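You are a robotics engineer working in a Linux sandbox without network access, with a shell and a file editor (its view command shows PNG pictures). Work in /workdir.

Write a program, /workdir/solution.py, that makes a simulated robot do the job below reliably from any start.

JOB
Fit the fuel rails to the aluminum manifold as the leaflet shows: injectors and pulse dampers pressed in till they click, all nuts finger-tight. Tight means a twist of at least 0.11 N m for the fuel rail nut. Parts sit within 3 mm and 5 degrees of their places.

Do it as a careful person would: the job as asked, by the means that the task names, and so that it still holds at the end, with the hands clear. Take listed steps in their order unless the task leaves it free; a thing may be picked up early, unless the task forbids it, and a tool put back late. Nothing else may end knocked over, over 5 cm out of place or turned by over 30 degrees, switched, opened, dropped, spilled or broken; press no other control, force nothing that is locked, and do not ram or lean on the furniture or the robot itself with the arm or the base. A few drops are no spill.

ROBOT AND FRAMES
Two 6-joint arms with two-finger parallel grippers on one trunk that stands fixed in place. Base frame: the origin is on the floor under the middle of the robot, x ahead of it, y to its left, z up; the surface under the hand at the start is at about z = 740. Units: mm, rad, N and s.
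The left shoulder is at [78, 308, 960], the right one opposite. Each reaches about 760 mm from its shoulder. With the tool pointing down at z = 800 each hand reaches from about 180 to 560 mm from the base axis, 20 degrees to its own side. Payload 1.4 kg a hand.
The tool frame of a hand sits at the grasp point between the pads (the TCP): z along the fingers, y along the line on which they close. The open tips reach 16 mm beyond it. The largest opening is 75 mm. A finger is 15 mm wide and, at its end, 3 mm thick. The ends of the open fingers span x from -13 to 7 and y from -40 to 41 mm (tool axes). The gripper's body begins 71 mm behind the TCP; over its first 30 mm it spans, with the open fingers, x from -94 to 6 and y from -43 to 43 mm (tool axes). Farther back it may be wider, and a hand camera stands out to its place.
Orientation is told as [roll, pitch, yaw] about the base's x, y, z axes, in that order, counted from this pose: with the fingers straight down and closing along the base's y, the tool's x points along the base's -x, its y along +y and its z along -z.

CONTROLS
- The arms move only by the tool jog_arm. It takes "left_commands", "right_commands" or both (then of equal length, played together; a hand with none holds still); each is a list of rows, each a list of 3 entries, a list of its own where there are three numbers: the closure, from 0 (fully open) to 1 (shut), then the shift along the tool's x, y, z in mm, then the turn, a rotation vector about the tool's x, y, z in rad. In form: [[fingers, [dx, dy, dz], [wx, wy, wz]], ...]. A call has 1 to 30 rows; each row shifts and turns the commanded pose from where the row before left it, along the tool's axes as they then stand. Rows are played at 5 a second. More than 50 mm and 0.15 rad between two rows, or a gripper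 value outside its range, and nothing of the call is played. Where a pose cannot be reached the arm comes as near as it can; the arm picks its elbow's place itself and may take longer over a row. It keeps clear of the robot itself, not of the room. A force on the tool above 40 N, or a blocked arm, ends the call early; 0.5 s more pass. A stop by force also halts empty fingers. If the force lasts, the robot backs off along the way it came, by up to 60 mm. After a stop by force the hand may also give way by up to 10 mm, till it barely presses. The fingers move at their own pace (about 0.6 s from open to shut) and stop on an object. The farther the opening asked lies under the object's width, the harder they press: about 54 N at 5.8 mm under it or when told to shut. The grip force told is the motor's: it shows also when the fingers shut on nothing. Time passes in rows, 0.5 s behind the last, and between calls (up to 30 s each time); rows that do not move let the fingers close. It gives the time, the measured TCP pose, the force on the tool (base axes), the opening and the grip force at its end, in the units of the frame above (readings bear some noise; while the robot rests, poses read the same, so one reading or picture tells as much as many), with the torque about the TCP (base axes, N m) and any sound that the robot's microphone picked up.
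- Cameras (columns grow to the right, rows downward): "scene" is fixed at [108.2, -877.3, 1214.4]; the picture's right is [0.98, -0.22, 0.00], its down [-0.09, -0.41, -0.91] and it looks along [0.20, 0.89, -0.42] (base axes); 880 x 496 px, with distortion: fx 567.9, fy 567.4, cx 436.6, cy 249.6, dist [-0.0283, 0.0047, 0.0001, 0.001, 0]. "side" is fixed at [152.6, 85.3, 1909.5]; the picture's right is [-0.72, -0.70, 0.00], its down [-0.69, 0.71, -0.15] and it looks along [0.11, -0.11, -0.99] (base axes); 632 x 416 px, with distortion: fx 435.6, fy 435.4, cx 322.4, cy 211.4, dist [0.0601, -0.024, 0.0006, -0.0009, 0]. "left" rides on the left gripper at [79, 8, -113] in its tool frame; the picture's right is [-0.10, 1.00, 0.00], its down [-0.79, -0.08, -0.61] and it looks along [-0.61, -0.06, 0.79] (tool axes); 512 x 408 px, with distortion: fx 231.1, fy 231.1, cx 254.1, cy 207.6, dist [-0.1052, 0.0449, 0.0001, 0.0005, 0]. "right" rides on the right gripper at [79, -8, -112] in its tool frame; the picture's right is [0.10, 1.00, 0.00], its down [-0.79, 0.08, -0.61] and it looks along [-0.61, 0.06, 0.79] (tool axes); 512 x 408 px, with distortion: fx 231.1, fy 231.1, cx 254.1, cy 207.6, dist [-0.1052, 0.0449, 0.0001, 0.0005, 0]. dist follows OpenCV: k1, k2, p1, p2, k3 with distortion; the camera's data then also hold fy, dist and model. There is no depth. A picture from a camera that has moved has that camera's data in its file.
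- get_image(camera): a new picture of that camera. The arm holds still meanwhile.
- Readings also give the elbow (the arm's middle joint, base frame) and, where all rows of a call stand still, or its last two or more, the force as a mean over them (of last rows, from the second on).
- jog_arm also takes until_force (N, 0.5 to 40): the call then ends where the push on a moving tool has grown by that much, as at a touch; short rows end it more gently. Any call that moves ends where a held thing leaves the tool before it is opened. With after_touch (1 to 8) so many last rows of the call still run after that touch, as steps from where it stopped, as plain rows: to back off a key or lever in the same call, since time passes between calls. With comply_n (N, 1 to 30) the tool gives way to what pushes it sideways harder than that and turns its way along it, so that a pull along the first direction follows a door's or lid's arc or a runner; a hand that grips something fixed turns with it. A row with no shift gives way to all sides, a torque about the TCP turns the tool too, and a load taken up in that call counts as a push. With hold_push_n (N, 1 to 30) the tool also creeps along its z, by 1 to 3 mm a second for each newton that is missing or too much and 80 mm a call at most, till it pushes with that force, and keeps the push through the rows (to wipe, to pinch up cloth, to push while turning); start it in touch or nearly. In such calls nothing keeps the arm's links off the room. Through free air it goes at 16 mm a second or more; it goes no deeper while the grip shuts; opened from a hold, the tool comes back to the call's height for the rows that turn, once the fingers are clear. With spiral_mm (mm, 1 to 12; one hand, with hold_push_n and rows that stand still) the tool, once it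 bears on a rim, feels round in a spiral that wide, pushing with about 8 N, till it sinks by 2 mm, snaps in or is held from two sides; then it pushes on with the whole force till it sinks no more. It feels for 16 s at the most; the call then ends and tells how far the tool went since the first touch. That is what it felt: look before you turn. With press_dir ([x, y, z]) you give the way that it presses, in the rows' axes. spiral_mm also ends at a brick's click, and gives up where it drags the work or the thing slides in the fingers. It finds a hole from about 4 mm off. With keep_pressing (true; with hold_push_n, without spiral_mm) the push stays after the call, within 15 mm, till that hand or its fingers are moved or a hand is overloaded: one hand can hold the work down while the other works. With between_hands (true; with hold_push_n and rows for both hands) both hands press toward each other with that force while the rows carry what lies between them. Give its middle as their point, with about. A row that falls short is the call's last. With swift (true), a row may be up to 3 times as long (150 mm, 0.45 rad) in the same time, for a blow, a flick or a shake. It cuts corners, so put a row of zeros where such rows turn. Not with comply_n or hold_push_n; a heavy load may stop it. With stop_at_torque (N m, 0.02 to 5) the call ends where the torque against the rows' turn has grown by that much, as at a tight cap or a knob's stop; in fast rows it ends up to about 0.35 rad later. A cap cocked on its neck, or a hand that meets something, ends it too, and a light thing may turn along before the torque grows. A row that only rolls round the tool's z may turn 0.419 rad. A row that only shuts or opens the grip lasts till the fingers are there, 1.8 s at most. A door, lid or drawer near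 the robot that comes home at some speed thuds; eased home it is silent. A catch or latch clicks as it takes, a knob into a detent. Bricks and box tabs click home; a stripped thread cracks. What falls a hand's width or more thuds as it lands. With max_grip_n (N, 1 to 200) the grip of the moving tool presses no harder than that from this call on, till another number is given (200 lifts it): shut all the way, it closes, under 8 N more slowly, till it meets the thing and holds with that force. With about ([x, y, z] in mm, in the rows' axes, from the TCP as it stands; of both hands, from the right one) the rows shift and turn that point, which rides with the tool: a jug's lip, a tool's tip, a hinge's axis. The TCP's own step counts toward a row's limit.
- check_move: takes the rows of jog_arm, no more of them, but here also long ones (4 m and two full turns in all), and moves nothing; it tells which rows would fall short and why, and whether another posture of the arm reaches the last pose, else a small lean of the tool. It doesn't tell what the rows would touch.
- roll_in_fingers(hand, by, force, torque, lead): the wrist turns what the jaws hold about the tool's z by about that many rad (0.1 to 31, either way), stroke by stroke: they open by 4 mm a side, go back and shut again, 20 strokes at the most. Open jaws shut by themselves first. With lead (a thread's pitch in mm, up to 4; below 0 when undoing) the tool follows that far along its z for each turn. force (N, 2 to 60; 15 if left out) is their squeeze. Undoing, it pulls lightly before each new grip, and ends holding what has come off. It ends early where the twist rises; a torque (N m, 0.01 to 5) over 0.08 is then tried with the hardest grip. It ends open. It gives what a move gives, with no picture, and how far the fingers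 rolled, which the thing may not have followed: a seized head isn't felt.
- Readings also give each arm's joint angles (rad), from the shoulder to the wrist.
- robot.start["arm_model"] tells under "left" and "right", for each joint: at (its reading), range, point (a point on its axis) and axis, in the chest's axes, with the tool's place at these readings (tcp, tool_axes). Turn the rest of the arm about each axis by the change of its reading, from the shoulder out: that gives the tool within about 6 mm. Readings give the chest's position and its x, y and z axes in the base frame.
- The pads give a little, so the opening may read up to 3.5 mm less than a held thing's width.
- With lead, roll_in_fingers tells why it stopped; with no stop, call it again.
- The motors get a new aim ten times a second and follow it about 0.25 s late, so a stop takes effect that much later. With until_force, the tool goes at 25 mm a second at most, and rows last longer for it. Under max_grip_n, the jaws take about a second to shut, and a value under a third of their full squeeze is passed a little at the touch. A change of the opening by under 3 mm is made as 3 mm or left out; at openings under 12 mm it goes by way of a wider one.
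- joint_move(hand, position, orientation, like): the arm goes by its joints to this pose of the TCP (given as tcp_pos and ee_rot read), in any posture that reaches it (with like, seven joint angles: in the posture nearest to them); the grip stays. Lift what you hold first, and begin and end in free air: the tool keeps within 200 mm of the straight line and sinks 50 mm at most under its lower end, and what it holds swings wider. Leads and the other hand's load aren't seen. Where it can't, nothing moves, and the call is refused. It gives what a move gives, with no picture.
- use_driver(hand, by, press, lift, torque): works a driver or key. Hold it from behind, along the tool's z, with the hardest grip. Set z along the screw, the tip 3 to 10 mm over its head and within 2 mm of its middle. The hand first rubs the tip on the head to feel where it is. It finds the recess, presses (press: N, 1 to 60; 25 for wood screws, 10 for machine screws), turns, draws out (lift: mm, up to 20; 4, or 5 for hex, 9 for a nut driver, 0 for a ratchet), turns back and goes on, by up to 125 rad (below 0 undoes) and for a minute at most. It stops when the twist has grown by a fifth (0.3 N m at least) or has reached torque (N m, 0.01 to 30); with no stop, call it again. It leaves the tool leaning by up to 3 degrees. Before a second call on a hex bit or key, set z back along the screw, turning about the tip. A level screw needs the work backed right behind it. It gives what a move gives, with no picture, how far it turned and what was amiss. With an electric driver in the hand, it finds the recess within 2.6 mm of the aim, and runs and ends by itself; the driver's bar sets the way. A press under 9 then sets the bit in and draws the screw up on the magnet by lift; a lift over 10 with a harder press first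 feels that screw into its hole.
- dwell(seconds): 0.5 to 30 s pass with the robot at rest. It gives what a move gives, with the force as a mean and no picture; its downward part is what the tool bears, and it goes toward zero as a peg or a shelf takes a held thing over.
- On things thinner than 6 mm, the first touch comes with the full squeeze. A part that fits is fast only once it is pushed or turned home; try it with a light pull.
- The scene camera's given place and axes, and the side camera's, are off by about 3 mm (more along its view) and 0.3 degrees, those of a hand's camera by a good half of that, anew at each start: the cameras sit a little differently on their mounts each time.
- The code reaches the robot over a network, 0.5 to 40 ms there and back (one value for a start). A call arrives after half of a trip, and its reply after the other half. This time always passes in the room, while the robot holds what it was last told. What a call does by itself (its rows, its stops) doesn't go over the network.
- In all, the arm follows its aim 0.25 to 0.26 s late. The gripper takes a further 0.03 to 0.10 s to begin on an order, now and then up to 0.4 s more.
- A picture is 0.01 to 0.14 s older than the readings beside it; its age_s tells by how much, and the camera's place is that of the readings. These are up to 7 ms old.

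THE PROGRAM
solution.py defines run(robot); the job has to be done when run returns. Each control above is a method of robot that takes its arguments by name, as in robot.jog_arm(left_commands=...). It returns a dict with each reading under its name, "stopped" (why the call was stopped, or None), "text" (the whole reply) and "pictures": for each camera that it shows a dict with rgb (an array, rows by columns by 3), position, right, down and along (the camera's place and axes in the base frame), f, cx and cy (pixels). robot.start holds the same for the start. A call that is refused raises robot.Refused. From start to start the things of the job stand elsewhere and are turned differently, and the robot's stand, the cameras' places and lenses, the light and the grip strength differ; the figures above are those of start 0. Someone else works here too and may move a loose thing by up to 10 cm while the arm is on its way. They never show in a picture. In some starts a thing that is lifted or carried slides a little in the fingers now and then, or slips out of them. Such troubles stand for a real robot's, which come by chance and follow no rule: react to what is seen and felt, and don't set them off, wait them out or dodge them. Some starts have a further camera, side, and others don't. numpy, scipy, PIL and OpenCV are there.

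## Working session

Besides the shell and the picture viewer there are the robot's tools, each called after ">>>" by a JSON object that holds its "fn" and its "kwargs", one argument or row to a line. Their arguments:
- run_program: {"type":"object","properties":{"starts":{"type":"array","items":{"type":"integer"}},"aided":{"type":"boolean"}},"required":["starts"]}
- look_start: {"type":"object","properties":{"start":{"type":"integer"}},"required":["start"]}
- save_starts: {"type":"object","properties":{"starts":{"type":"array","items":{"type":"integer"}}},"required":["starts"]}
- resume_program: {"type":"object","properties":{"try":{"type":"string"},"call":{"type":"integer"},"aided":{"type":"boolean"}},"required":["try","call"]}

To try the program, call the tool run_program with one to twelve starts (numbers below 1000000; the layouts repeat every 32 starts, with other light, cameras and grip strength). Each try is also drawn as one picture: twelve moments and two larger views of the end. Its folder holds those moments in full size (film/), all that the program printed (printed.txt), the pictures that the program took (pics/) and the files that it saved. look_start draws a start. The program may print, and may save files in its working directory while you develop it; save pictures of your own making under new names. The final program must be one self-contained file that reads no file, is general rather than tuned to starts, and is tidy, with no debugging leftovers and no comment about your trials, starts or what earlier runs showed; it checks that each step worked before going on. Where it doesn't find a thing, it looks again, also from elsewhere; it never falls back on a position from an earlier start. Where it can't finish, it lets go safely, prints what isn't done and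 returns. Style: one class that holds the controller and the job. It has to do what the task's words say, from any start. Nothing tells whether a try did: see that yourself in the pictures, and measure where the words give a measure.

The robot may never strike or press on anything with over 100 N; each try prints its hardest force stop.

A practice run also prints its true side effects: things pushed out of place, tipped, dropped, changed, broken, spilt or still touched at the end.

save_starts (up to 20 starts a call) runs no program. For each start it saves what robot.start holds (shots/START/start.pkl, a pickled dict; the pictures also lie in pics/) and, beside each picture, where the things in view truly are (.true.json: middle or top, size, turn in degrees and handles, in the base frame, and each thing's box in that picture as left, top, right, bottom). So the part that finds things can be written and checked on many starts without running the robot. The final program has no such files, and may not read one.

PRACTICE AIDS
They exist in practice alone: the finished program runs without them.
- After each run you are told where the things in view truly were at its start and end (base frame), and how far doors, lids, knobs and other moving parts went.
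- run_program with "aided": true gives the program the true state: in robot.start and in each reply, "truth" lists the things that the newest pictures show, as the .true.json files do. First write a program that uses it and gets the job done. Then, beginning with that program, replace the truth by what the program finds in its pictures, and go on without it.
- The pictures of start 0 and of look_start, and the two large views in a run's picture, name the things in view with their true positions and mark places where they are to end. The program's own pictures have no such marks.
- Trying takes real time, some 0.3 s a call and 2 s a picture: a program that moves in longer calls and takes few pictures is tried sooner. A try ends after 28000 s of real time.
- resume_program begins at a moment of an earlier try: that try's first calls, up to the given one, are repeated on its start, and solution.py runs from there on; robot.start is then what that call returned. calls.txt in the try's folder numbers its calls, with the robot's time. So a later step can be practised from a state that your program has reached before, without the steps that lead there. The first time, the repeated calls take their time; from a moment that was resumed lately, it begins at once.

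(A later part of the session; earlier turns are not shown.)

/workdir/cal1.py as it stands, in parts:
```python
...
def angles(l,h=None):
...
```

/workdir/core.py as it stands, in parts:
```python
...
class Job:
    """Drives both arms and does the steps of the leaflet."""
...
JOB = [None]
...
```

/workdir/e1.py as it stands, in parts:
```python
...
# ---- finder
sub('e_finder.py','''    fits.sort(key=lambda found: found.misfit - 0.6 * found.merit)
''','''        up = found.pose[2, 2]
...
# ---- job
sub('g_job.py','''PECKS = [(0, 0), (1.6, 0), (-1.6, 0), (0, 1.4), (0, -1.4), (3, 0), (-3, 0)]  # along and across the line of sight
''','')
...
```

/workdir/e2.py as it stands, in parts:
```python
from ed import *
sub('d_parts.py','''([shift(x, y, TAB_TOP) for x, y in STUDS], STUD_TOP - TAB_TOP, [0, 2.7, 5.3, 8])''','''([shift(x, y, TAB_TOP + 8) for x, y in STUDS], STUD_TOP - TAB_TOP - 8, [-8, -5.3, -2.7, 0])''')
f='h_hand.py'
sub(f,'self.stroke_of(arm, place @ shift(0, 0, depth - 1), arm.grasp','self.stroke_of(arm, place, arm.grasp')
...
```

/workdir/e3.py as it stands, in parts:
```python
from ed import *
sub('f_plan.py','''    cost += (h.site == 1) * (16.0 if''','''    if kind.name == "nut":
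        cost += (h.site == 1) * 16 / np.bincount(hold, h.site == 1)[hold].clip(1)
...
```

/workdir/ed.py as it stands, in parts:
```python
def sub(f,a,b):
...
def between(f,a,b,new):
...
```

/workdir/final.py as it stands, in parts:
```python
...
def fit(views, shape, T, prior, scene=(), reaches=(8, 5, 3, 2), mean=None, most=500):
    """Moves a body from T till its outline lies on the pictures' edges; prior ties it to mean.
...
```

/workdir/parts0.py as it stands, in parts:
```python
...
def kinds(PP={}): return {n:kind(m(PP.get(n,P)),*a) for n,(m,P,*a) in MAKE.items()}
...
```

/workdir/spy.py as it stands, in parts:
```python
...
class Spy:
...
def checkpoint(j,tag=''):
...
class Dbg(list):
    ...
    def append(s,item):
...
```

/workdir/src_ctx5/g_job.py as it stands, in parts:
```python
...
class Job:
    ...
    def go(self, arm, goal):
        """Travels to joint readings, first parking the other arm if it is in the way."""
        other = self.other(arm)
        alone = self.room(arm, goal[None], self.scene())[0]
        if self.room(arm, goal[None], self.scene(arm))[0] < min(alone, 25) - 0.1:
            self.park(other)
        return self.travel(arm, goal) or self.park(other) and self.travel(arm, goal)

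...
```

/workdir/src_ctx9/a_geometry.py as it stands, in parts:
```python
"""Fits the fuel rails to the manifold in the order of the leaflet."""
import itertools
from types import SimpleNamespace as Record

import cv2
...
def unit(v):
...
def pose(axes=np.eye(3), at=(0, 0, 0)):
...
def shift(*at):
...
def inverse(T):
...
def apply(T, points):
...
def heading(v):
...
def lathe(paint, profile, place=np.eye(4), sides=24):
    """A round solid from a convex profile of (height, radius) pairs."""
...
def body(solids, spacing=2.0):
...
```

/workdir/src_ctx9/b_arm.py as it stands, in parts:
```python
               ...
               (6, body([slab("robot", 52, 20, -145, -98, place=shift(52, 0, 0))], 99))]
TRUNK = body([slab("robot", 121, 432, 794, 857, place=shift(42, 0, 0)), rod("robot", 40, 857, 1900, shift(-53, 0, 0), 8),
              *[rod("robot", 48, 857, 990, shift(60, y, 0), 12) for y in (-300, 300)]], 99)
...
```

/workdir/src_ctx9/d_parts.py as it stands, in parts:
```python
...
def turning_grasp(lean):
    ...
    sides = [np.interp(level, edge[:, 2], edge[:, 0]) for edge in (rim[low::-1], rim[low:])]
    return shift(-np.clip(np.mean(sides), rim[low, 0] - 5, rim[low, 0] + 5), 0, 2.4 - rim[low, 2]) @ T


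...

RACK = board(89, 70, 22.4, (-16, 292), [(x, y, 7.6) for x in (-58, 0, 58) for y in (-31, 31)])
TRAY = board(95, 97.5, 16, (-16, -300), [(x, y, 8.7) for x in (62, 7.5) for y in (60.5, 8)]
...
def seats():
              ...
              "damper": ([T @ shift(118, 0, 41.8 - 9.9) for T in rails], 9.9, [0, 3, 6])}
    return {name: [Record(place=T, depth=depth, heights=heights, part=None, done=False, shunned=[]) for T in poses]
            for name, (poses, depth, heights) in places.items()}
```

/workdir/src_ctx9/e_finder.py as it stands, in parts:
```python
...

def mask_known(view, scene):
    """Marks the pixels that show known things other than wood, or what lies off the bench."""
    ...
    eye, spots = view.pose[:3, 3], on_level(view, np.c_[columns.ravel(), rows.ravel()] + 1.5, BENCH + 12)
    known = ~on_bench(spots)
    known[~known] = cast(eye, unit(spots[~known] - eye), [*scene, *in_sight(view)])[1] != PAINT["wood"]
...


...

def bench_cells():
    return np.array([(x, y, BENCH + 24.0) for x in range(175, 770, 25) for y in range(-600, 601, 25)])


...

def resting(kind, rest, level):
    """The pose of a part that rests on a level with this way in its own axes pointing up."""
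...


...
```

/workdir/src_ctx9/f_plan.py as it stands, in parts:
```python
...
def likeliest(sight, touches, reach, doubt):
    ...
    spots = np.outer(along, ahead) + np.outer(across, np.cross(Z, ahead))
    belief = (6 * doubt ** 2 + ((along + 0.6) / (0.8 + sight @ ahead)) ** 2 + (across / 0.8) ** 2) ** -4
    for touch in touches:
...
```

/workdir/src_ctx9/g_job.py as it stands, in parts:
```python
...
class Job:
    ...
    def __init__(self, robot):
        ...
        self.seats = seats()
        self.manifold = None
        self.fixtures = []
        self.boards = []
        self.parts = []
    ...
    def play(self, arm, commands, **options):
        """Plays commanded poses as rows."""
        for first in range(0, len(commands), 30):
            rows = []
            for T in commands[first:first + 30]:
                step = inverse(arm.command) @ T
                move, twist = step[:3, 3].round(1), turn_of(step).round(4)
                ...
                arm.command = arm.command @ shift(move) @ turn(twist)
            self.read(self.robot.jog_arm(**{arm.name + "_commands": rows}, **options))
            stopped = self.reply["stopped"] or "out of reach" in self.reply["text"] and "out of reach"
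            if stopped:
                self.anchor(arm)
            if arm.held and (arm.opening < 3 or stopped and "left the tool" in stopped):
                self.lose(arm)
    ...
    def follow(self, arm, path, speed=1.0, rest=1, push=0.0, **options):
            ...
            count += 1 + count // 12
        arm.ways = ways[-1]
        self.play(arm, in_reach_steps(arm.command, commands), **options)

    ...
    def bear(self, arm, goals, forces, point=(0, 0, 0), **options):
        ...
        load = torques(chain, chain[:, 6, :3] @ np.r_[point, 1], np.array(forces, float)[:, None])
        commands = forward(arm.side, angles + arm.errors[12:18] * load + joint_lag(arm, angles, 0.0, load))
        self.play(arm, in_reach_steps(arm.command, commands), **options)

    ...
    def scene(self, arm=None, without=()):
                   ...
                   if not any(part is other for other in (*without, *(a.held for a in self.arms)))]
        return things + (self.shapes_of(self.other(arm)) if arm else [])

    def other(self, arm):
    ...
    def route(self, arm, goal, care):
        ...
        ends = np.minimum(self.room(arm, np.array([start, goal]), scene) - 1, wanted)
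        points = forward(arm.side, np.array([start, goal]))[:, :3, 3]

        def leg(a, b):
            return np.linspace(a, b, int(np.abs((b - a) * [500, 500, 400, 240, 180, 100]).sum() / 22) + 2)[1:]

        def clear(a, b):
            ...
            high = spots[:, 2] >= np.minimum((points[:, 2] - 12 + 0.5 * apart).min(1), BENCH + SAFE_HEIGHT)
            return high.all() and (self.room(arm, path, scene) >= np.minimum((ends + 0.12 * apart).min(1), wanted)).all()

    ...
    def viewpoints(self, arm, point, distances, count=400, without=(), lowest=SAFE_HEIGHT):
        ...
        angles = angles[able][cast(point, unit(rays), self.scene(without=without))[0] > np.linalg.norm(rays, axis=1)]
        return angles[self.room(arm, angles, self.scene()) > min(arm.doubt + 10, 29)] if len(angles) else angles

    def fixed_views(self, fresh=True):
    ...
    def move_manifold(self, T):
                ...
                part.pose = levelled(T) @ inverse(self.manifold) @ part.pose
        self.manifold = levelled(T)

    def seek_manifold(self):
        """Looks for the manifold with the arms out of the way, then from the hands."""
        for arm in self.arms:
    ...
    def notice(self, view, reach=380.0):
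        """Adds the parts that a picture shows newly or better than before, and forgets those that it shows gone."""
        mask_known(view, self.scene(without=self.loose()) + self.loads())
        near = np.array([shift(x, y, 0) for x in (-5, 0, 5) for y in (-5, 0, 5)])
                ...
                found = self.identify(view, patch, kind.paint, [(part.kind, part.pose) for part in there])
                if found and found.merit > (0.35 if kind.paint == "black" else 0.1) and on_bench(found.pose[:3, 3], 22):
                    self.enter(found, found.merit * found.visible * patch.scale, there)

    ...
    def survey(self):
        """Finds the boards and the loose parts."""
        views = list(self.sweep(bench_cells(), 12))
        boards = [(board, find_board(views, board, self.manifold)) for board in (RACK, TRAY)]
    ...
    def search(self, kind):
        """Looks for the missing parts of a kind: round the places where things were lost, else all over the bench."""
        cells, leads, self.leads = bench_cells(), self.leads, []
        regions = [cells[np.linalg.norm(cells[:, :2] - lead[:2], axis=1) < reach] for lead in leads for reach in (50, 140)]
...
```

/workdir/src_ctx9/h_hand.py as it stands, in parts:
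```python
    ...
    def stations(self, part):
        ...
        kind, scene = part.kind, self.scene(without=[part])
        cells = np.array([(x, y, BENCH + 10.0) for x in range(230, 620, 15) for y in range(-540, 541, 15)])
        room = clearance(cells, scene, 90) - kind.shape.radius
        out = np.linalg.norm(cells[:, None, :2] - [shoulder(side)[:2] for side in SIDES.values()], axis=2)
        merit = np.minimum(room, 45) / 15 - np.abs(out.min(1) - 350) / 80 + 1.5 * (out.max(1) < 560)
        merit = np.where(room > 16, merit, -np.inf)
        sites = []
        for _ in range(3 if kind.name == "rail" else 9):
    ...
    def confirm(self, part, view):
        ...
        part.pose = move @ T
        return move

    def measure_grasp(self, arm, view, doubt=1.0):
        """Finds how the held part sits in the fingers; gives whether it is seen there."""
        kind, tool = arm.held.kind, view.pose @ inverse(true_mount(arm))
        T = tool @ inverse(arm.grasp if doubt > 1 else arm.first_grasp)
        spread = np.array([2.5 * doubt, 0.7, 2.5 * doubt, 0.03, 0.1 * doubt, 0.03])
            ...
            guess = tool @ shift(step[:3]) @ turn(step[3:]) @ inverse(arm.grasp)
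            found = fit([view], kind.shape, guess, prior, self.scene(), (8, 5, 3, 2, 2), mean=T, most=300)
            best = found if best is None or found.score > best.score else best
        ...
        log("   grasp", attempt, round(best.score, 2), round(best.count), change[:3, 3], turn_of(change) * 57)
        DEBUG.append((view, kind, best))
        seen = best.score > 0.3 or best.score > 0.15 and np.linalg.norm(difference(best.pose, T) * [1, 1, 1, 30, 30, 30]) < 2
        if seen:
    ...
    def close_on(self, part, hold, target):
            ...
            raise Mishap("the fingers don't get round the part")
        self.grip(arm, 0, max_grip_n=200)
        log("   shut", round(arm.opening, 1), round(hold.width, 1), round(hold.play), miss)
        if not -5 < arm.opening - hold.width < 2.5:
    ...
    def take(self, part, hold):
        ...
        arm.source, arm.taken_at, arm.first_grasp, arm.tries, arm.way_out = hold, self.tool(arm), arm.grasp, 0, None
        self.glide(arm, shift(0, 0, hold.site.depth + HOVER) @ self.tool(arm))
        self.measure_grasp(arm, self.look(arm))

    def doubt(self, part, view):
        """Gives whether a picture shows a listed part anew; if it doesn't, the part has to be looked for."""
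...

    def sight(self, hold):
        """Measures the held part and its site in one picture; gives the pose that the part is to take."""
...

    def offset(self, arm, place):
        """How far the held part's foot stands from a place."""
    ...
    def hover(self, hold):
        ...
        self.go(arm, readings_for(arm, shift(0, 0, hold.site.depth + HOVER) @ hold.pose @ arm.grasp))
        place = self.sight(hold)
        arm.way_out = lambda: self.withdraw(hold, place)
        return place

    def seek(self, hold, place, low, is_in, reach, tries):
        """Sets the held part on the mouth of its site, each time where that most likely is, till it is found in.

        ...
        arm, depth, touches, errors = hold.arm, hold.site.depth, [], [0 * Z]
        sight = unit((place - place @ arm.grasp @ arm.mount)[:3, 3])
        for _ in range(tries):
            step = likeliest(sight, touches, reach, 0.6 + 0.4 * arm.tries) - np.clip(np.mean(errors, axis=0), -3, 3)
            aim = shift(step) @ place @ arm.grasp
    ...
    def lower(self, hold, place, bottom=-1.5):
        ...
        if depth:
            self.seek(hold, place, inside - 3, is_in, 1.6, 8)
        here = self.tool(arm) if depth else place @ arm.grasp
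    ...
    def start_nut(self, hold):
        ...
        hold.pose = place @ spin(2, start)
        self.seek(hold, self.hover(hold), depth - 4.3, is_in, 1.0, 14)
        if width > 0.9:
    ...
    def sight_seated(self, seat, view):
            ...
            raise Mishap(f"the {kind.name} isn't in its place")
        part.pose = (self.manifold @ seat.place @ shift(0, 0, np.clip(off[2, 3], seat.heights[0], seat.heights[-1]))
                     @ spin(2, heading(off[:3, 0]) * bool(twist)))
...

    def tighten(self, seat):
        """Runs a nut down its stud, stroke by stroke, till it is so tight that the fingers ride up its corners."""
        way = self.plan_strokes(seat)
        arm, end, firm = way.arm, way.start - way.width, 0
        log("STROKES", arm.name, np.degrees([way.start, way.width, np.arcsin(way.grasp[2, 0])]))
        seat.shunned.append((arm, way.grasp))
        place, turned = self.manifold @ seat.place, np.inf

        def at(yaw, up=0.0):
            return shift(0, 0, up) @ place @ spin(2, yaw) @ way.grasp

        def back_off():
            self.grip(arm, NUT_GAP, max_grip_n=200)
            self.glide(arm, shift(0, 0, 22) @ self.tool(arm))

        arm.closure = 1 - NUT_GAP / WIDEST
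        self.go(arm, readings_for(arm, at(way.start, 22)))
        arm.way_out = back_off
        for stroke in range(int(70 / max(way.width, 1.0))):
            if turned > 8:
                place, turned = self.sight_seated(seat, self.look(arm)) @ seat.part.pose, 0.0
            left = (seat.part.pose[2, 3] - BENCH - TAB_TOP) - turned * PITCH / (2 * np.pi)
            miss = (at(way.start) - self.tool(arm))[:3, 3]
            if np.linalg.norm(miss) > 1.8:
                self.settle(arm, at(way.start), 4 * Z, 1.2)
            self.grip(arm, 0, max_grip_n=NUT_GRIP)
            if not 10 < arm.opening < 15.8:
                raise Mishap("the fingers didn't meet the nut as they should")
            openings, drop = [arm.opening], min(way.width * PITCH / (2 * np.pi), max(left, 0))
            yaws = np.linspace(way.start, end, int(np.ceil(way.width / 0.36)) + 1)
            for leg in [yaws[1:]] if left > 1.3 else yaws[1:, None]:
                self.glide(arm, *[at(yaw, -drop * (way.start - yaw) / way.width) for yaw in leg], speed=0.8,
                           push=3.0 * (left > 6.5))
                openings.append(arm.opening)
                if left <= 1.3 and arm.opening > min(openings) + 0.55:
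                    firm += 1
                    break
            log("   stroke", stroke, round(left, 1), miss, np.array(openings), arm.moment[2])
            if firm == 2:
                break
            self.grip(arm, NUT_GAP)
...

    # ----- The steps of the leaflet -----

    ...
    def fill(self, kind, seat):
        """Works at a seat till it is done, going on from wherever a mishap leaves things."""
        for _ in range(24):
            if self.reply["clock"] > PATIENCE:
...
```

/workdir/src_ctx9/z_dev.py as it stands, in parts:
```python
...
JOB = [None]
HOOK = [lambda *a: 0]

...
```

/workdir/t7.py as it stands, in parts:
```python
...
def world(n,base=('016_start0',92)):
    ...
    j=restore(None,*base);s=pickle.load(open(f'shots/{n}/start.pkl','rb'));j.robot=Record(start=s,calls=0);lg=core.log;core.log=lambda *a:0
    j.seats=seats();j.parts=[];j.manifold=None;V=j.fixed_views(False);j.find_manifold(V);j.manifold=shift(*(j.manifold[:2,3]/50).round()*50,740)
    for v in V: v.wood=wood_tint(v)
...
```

```bash
cd /workdir; cat > e6.py <<'E'
from ed import *
sub('a_geometry.py','import itertools\n','import itertools\nimport re\n')
# rack
sub('d_parts.py','RACK = board(89, 70, 22.4, (-16, 292), [(x, y, 7.6) for x in (-58, 0, 58) for y in (-31, 31)])',
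 'RACK = board(89, 70, 22.4, (-16, 286), [(x, y, 7.6) for x in (-58, 0, 58) for y in (-24.5, 37.5)])')
sub('d_parts.py','0, 2.4 - rim[low, 2]) @ T','0, 3.8 - rim[low, 2]) @ T')
# bench
sub('e_finder.py','def mask_known(view, scene):','def mask_known(view, scene, bench):')
sub('e_finder.py','known = ~on_bench(spots)','known = bench_margin(bench, spots) < -10')
between('e_finder.py','def bench_cells():','def resting(','''def bench_margin(bench, points):
    """How far inside the edges of the bench these points lie; bench is the pose in which the manifold first stood."""
    x, y, _ = np.moveaxis(apply(inverse(bench), points), -1, 0)
    return np.minimum(np.minimum(x + 250, 480 - x), 640 - np.abs(y))


def bench_cells(bench, pitch=25, height=24.0):
    """Points over all of the bench that lies before the arms."""
    cells = np.array([(x, y, BENCH + height) for x in range(150, 770, pitch) for y in range(-600, 601, pitch)])
    return cells[bench_margin(bench, cells) > 15]


''')
g='g_job.py'
sub(g,'        self.manifold = None\n','        self.manifold = None\n        self.bench = None\n')
sub(g,'mask_known(view, self.scene(without=self.loose()) + self.loads())','mask_known(view, self.scene(without=self.loose()) + self.loads(), self.bench)')
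sub(g,'''                if found and found.merit > (0.35 if kind.paint == "black" else 0.1) and on_bench(found.pose[:3, 3], 22):
''','''                if (found and found.merit > (0.35 if kind.paint == "black" else 0.1)
                        and bench_margin(self.bench, apply(found.pose, found.kind.shape.middle)) > 4):
''')
sub(g,'self.sweep(bench_cells(), 12)','self.sweep(bench_cells(self.bench), 12)')
sub(g,'cells, leads, self.leads = bench_cells(), self.leads, []','cells, leads, self.leads = bench_cells(self.bench), self.leads, []')
sub(g,'''        self.manifold = levelled(T)

''','''        self.manifold = levelled(T)
        self.bench = self.manifold if self.bench is None else self.bench

''')
sub(g,'''        points = forward(arm.side, np.array([start, goal]))[:, :3, 3]

''','''        points = forward(arm.side, np.array([start, goal]))[:, :3, 3]
        inland = min(*bench_margin(self.bench, points) - 10, 70) if arm.held else None

''')
sub(g,'''            return high.all() and (self.room(arm, path, scene)''','''            if inland is not None and bench_margin(self.bench, spots).min() < inland:
                return False
            return high.all() and (self.room(arm, path, scene)''')
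# small shortfalls
between(g,'            stopped = self.reply["stopped"] or','            if arm.held and (arm.opening < 3','''            short = [float(mm) for mm in re.findall(r"short by ([\\d.]+) mm", self.reply["text"])]
            stopped = self.reply["stopped"] or max(short, default=0) > 1.5 and "out of reach"
            if stopped or short:
                self.anchor(arm)
''')
sub(g,'''        for first in range(0, len(commands), 30):
            rows = []
            for T in commands[first:first + 30]:
''','''        while len(commands):
            rows, commands = [], in_reach_steps(arm.command, commands)
            for T in commands[:30]:
''')
sub(g,'''            self.read(self.robot.jog_arm(**{arm.name + "_commands": rows}, **options))
''','''            commands = commands[30:]
            self.read(self.robot.jog_arm(**{arm.name + "_commands": rows}, **options))
''')
sub(g,'''        arm.ways = ways[-1]
        self.play(arm, in_reach_steps(arm.command, commands), **options)''','''        arm.ways = ways[-1]
        self.play(arm, commands, **options)''')
sub(g,'''joint_lag(arm, angles, 0.0, load))
        self.play(arm, in_reach_steps(arm.command, commands), **options)''','''joint_lag(arm, angles, 0.0, load))
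        self.play(arm, commands, **options)''')
sub(g,'''        return things + (self.shapes_of(self.other(arm)) if arm else [])
''','''        if arm:
            other = self.other(arm)
            things += self.shapes_of(other) + [(HAND_GUARD, self.tool(other)), *self.loads()] * bool(other.held)
        return things
''')
sub('b_arm.py','TRUNK = body(','HAND_GUARD = body([lathe("robot", [(-200, 75), (-70, 75), (15, 45)], shift(-20, 0, 0), 12)], 99)\nTRUNK = body(')
sub(g,'''        return angles[self.room(arm, angles, self.scene()) > min(arm.doubt + 10, 29)] if len(angles) else angles
''','''        scene = self.scene(arm if self.other(arm).held else None)
        return angles[self.room(arm, angles, scene) > min(arm.doubt + 10, 29)] if len(angles) else angles
''')
h='h_hand.py'
sub(h,'''        cells = np.array([(x, y, BENCH + 10.0) for x in range(230, 620, 15) for y in range(-540, 541, 15)])
        room = clearance(cells, scene, 90) - kind.shape.radius
''','''        cells = bench_cells(self.bench, 15, 10.0)
        room = np.minimum(clearance(cells, scene, 180), bench_margin(self.bench, cells) - 15) - kind.shape.radius
''')
sub(h,'''        merit = np.where(room > 16, merit, -np.inf)
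''','''        merit += np.minimum(bench_margin(self.bench, cells), 110) / 25
        merit = np.where((room > 16) & (cells[:, 0] > 225), merit, -np.inf)
''')
between(h,'    def measure_grasp(self','        T = tool @ inverse(arm.grasp if','''    def measure_grasp(self, arm, views, doubt=1.0):
        """Finds how the held part sits in the fingers, the first view being the hand's own; gives whether it is seen."""
        kind, tool = arm.held.kind, views[0].pose @ inverse(true_mount(arm))
''')
sub(h,'found = fit([view], kind.shape, guess, prior,','found = fit(views, kind.shape, guess, prior,')
sub(h,'''        DEBUG.append((view, kind, best))
''','''        DEBUG.append((views[-1], kind, best))
''')
sub(h,'self.measure_grasp(arm, self.look(arm))','self.measure_grasp(arm, [self.look(arm)])')
sub(h,'''        self.grip(arm, 0, max_grip_n=200)
        log("   shut"''','''        self.grip(arm, 0, max_grip_n=14 if part.kind.name == "nut" else 200)
        log("   shut"''')
sub(h,'''        self.glide(arm, shift(0, 0, hold.site.depth + HOVER) @ self.tool(arm))
''','''        self.glide(arm, shift(0, 0, hold.site.depth + HOVER) @ self.tool(arm))
        if part.kind.name == "nut":
            self.grip(arm, 0, max_grip_n=200)
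''')
between(h,'    def sight(self, hold):','    def offset(','''    def look_aside(self, arm):
        """A picture of what an arm holds by the other hand, across the first one's line of sight; or None."""
        other, kind, tool = self.other(arm), arm.held.kind, self.tool(arm)
        T = tool @ inverse(arm.grasp)
        options = self.viewpoints(other, T[:3, 3], (170, 260), 2500, lowest=60)[:150]
        if not len(options):
            return None
        eyes, spots = (true_frames(other, options)[:, 6] @ other.mount)[:, :3, 3], apply(T, kind.spots[:30])
        scene = self.scene() + self.shapes_of(arm)
        shares = [(cast(eye, unit(spots - eye), scene)[0] > np.linalg.norm(spots - eye, axis=1)).mean() for eye in eyes]
        across = np.cross(unit(eyes - T[:3, 3]), unit((tool @ arm.mount - T)[:3, 3]))
        merits = np.linalg.norm(across, axis=1) * np.sqrt(shares) / np.linalg.norm(eyes - T[:3, 3], axis=1)
        way_out, arm.way_out = arm.way_out, None
        view = self.look(other) if self.attempt(self.travel, other, options[merits.argmax()]) else None
        log("   aside", len(options), unit(eyes[merits.argmax()] - T[:3, 3]), round(merits.max() * 200, 2), round(shares[merits.argmax()], 2))
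        self.park(other)
        arm.way_out = way_out
        return view

    def sight(self, hold):
        """Measures the held part and its site in one picture; gives the pose that the part is to take.

        A picture tells least along its line of sight. Where that matters, the other hand takes a second one.
        """
        arm, anchor = hold.arm, hold.site.anchor
        view = self.look(arm)
        move = self.anchor_seen(view, anchor)
        if not (self.measure_grasp(arm, [view]) or self.measure_grasp(arm, [view], 2.5)):
            raise Mishap("the part isn't seen in the fingers")
        hold.blind = unit((self.tool(arm) @ inverse(arm.grasp) - view.pose)[:3, 3])
        HOOK[1](self, hold, move, [view])
        if hold.site.depth and (arm.tries > 1 or arm.held.kind.name == "nut" and hold.blind[2] > -0.6):
            aside = self.look_aside(arm)
            if aside:
                aside.pose = move @ inverse(self.anchor_seen(aside, anchor)) @ aside.pose
                aside.own = aside.own[:3] + [(shape, inverse(aside.pose) @ T) for shape, T in self.shapes_of(arm)]
                if self.measure_grasp(arm, [view, aside], 1.6):
                    hold.blind = 0.01 * hold.blind
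                HOOK[1](self, hold, move, [view, aside])
        return move @ hold.pose

''')
sub('z_dev.py','HOOK = [lambda *a: 0]','HOOK = [lambda *a: 0] * 2')
sub(h,'''        sight = unit((place - place @ arm.grasp @ arm.mount)[:3, 3])
''','''        sight = hold.blind
''')
sub(h,'0.6 + 0.4 * arm.tries)','0.7 + 0.2 * arm.tries)')
sub('f_plan.py','((along + 0.6) / (0.8 + sight @ ahead))','((along + 0.7 * sight @ ahead) / (0.8 + sight @ ahead))')
sub(h,'self.seek(hold, place, inside - 3, is_in, 1.6, 8)','self.seek(hold, place, inside - 3, is_in, 1.6, 3 + 2 * arm.tries)')
sub(h,'depth - 4.3, is_in, 1.0, 14)','depth - 4.3, is_in, 1.0, 4)')
between(h,'''        part.pose = (self.manifold @ seat.place @ shift(0, 0, np.clip(off[2, 3]''','        return move\n','''        height = off[2, 3]
        if kind.name == "nut":  # its turns tell its height better than a picture, which shows it rather low
            height = np.clip((part.pose - self.manifold @ seat.place)[2, 3], height - 1, height + 4)
        part.pose = (self.manifold @ seat.place @ shift(0, 0, np.clip(height, seat.heights[0], seat.heights[-1]))
                     @ spin(2, heading(off[:3, 0]) * bool(twist)))
''')
between(h,'    def tighten(self, seat):','    # ----- The steps','''    def tighten(self, seat):
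        """Runs a nut down its stud, stroke by stroke, till it is so tight that the fingers ride up its corners."""
        way, nut = self.plan_strokes(seat), seat.part
        arm, move, turned, higher = way.arm, np.eye(4), np.inf, 0.0
        log("STROKES", arm.name, np.degrees([way.start, way.width, np.arcsin(way.grasp[2, 0])]))
        seat.shunned.append((arm, way.grasp))

        def at(yaw, up=0.0):
            return shift(0, 0, higher + up) @ move @ nut.pose @ spin(2, yaw) @ way.grasp

        def left():
            return nut.pose[2, 3] - BENCH - TAB_TOP

        def back_off():
            self.grip(arm, NUT_GAP, max_grip_n=200)
            self.glide(arm, shift(0, 0, 22) @ self.tool(arm))

        def stroke():
            """Turns the nut as far as the hand can or till the fingers ride up, and swings the open fingers back."""
            openings, drop = [arm.opening], min(way.width * PITCH / (2 * np.pi), left())
            yaws = np.linspace(way.start, way.start - way.width, int(np.ceil(way.width / 0.36)) + 1)
            for leg in [yaws[1:]] if left() > 1.5 else yaws[1:, None]:
                self.glide(arm, *[at(yaw, -drop * (way.start - yaw) / way.width) for yaw in leg], speed=0.8,
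                           push=3.0 * (left() > 6.5))
                openings.append(arm.opening)
                if left() <= 1.5 and arm.opening > min(openings) + 0.55:
                    seat.firm += 1
                    break
            log("   stroke", round(left(), 1), round(higher, 1), miss, np.array(openings), arm.moment[2], seat.firm)
            nut.pose = shift(0, 0, -drop) @ nut.pose
            if seat.firm < 2:
                self.grip(arm, NUT_GAP)
                self.glide(arm, *[at(yaw) for yaw in yaws[yaws > leg[-1]][::-1]], speed=1.0)
                self.learn_lag(arm, readings_for(arm, at(way.start - 0.2)))

        arm.closure = 1 - NUT_GAP / WIDEST
        self.go(arm, readings_for(arm, at(way.start, 22)))
        arm.way_out = back_off
        for _ in range(int(70 / max(way.width, 1.0))):
            if turned > 10:
                move, turned = self.sight_seated(seat, self.look(arm)), 0.0
            if np.linalg.norm((at(way.start) - self.tool(arm))[:3, 3]) > 1.8:
                self.settle(arm, at(way.start), 4 * Z, 1.2)
            miss = (at(way.start) - self.tool(arm))[:3, 3]
            if np.linalg.norm(miss) > 6:
                raise Mishap("the fingers don't get round the nut")
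            self.grip(arm, 0, max_grip_n=NUT_GRIP)
            if 10 < arm.opening < 17:
                on_flange = arm.opening > 15.05
                stroke()
                higher, turned = np.clip(higher + (0.8 if on_flange else -0.1), -1, 3), turned + way.width
            elif arm.opening < 10 and higher > -1:
                higher = max(higher - 2, -2)
                self.grip(arm, NUT_GAP)
            else:
                log("   opening", arm.opening, miss)
                raise Mishap("the fingers didn't meet the nut as they should")
            if seat.firm >= 2:
                break
        arm.way_out = None
        back_off()
        self.sight_seated(seat, self.look(arm))
        if seat.firm < 2 or left() > 2:
            seat.firm = 0
            raise Mishap("the nut isn't tight")
        seat.done = True

''')
sub('d_parts.py','''    return {name: [Record(place=T, depth=depth, heights=heights, part=None, done=False, shunned=[]) for T in poses]
''','''    return {name: [Record(place=T, depth=depth, heights=heights, part=None, done=False, firm=0, shunned=[]) for T in poses]
''')
sub(h,'for _ in range(24):','for _ in range(30):')
sub('/workdir/make_final.py','HOOK\\[0\\]','HOOK\\[|A = np\\.array')
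sub('/workdir/t7.py',"j.manifold=shift(*(j.manifold[:2,3]/50).round()*50,740)","j.bench=j.manifold=shift(*(j.manifold[:2,3]/50).round()*50,740)")
sub('/workdir/t7.py',"j.seats=seats();j.parts=[];j.manifold=None;","j.seats=seats();j.parts=[];j.manifold=j.bench=None;")
E
PYTHONPATH=/workdir python3 e6.py && cat t15.py && cat fake.py
```

```text
"smoke test of the whole flow on the kinematic stand-in, with blind vision"
from t7 import *
from fake import Fake
n=int(sys.argv[1]);j=world(n);F=Fake(n)
for p in j.parts: p.seen_from=0*Z
for name,spots in(('damper',[(300,-420),(330,-480)]),('nut',[(380,-450),(260,-380),(420,-500),(300,330)])):
    k=j.kinds[name]
    for xy in spots[len(j.loose(k)):]: j.parts.append(Record(kind=k,pose=shift(*xy,740),seat=None,shunned=[],merit=1,worth=1,seen_from=0*Z))
V=view_at('034_start0',numbers('034_start0')[30],j.arms);V.wood=wood_tint(V)
class R:
    start=F.start;Refused=F.Refused;calls=0
    def jog_arm(s,**k):
        s.calls+=1;r=F.jog_arm(**k)
        for a in j.arms:
            if a.closure==1: r[a.name+'_gripper_width']=j.w
        if j.snap: r['text']='heard: snap';j.snap=0
        return r
j.robot=R();j.clicks=0;j.leads=[];j.trouble=None;j.snap=0;j.w=12.5;j.read(F.start)
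for a in j.arms: a.command=a.tool;a.way_out=None;a.tries=0;a.held=None;a.friction=a.friction*.01
class J(Job):
    def look(s,arm): return V
    def confirm(s,p,v): return np.eye(4)
    def measure_grasp(s,*a): return True
    def anchor_seen(s,*a): return np.eye(4)
    def notice(s,v):
        for p in s.parts: p.worth=1
    def close_on(s,p,h,t): s.w=h.width;Job.close_on(s,p,h,t)
    def press(s,*a): s.snap=s.arms[0].held is None or 1;Job.press(s,*a);return -1
    def holds_fast(s,a): Job.holds_fast(s,a);s.k=getattr(s,'k',0)+1;return s.k%3==0
    def sight_seated(s,seat,v):
        p=seat.part
        try: Job.sight_seated(s,seat,v)
        except Mishap: s.leads=[];s.parts.append(p);seat.part=p
        p.pose=s.manifold@seat.place@shift(0,0,seat.heights[0]+3*(p.kind.name=='rail'));return np.eye(4)
    def tighten(s,seat):
        s.w=12.5;s.attempt(Job.tighten,s,seat);seat.done=True
    def get_bearings(s): pass
j.__class__=J;j.remedy=None;core.keep=lambda v:0
for name,row in j.seats.items():
    for seat in row[:len(row)//2]: j.fill(j.kinds[name],seat)
"kinematic stand-in for the robot: no pictures, checks row limits"
from dev import *
class Fake:
    class Refused(Exception): pass
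    def __init__(s,n):
        s.start=pickle.load(open(f'/workdir/shots/{n}/start.pkl','rb'));s.r={k:v for k,v in s.start.items() if k!='pictures'};s.rows=0
        s.T={h:pose(Rotation.from_euler('xyz',s.r[h+'_ee_rot']).as_matrix(),s.r[h+'_tcp_pos'])@FINGERS_DOWN for h in SIDES}
    def jog_arm(s,**k):
        for h in SIDES:
            for g,d,w in k.get(h+'_commands',[]):
                assert np.linalg.norm(d)<=50 and np.linalg.norm(w)<=.15
                s.T[h]=s.T[h]@shift(d)@turn(w);s.r['clock']+=.2;s.r[h+'_gripper_width']=75*(1-g)
            s.r[h+'_tcp_pos']=s.T[h][:3,3];s.r[h+'_ee_rot']=Rotation.from_matrix((s.T[h]@FINGERS_DOWN)[:3,:3]).as_euler('xyz')
        s.r['clock']+=.5;s.r['stopped']=None;s.r['text']='';return dict(s.r)
```

```bash
cd /workdir; cat > e7.py <<'E'
from ed import *
h='h_hand.py'
sub(h,'        way_out, arm.way_out = arm.way_out, None\n        view = self.look(other)','        view = self.look(other)')
sub(h,'        self.park(other)\n        arm.way_out = way_out\n','        self.park(other)\n')
sub(h,'''        place = self.sight(hold)
''','''        place = self.sight(hold)
        angles = readings_for(arm, place @ arm.grasp)
        if slack(arm, angles) < -0.02 or room_for(arm, angles, self.scene(), arm.opening) < -3:
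            log("   askew", slack(arm, angles))
            raise Mishap("the part sits too far askew in the fingers")
''')
E
PYTHONPATH=/workdir python3 e7.py; sed -i 's/j.robot=R();/j.robot=R();j.bench=j.manifold;/' t15.py; time python3 t15.py 3 2>&1 | grep -E "MISHAP|Error|DONE|aside|Trace|line" | cut -c1-150 | tail -30
cp exp.py exp_half.py; cat > exp.py <<'E'
from spy import *
LIMIT=1300
class J(Job):
    def attempt(s,*a):
        try: r=Job.attempt(s,*a)
        except Exception: traceback.print_exc();r=False;s.bad=getattr(s,'bad',0)+3
        s.bad=getattr(s,'bad',0)+(not r)
        if s.bad>16: raise KeyboardInterrupt
        return r
    def tighten(s,seat): seat.done=True
    def assemble(s):
        s.get_bearings();checkpoint(s,'bearings')
        for seat in s.seats['nut']: s.fill(s.kinds['nut'],seat)
def hook(s,hold,move,views):
    a=hold.arm;T=inverse(move)@views[0].pose@inverse(true_mount(a))@inverse(a.grasp);T=shift(*((s.bench[:2,3]/50).round()*50),740)@inverse(s.manifold)@T
    c=apply(T,a.held.kind.shape.middle);ah=unit(hold.blind*[1,1,0]);A=np.array([ah,np.cross(Z,ah),Z])
    for t in s.robot.truth or []:
        if 'nut' in t['name'] and np.linalg.norm(c-t['centre'])<15: log('   TRUE',len(views),A@(c-t['centre']),'tilt',t['tilt'],'est',np.degrees(A@T[:3,2])[:2],'blind',round(hold.blind[2],2))
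    pickle.dump(dict(views=[(v.number,v.pose,[U for _,U in v.own]) for v in views],side=a.side,grasp=a.grasp,first=a.first_grasp,move=move,manifold=s.manifold,mount=true_mount(a),truth=s.robot.truth,bench=s.bench,opening=a.opening),open(f'sight{views[-1].number}.pkl','wb'))
def run(robot):
    j=J(Spy(robot));core.JOB[0]=j;core.DEBUG=Dbg();core.HOOK[1]=hook
    try: j.run()
    except Exception: traceback.print_exc()
    log('END',round(time.time()-core.T0),'s real',round(time.process_time()),'s cpu')
E
cmp solution.py stub.py
```

```text
 108 #58 DONE injector
 207 #117 DONE injector
 286 #161 DONE injector
 317 #180 DONE spacer
 347 #198 DONE spacer
 403 #231 DONE rail
 442 #246    aside 95 [0.18 0.63 0.75] 0.71 0.97
1169 #673 MISHAP tighten the nut isn't tight
1169 #673 DONE nut
1195 #686    aside 97 [-0.2   0.69  0.69] 0.72 1.0
1269 #718 MISHAP tighten the fingers don't get round the nut
1271 #720 DONE nut
1311 #739 DONE damper
real	0m38.385s
user	1m7.214s
sys	0m2.085s
```

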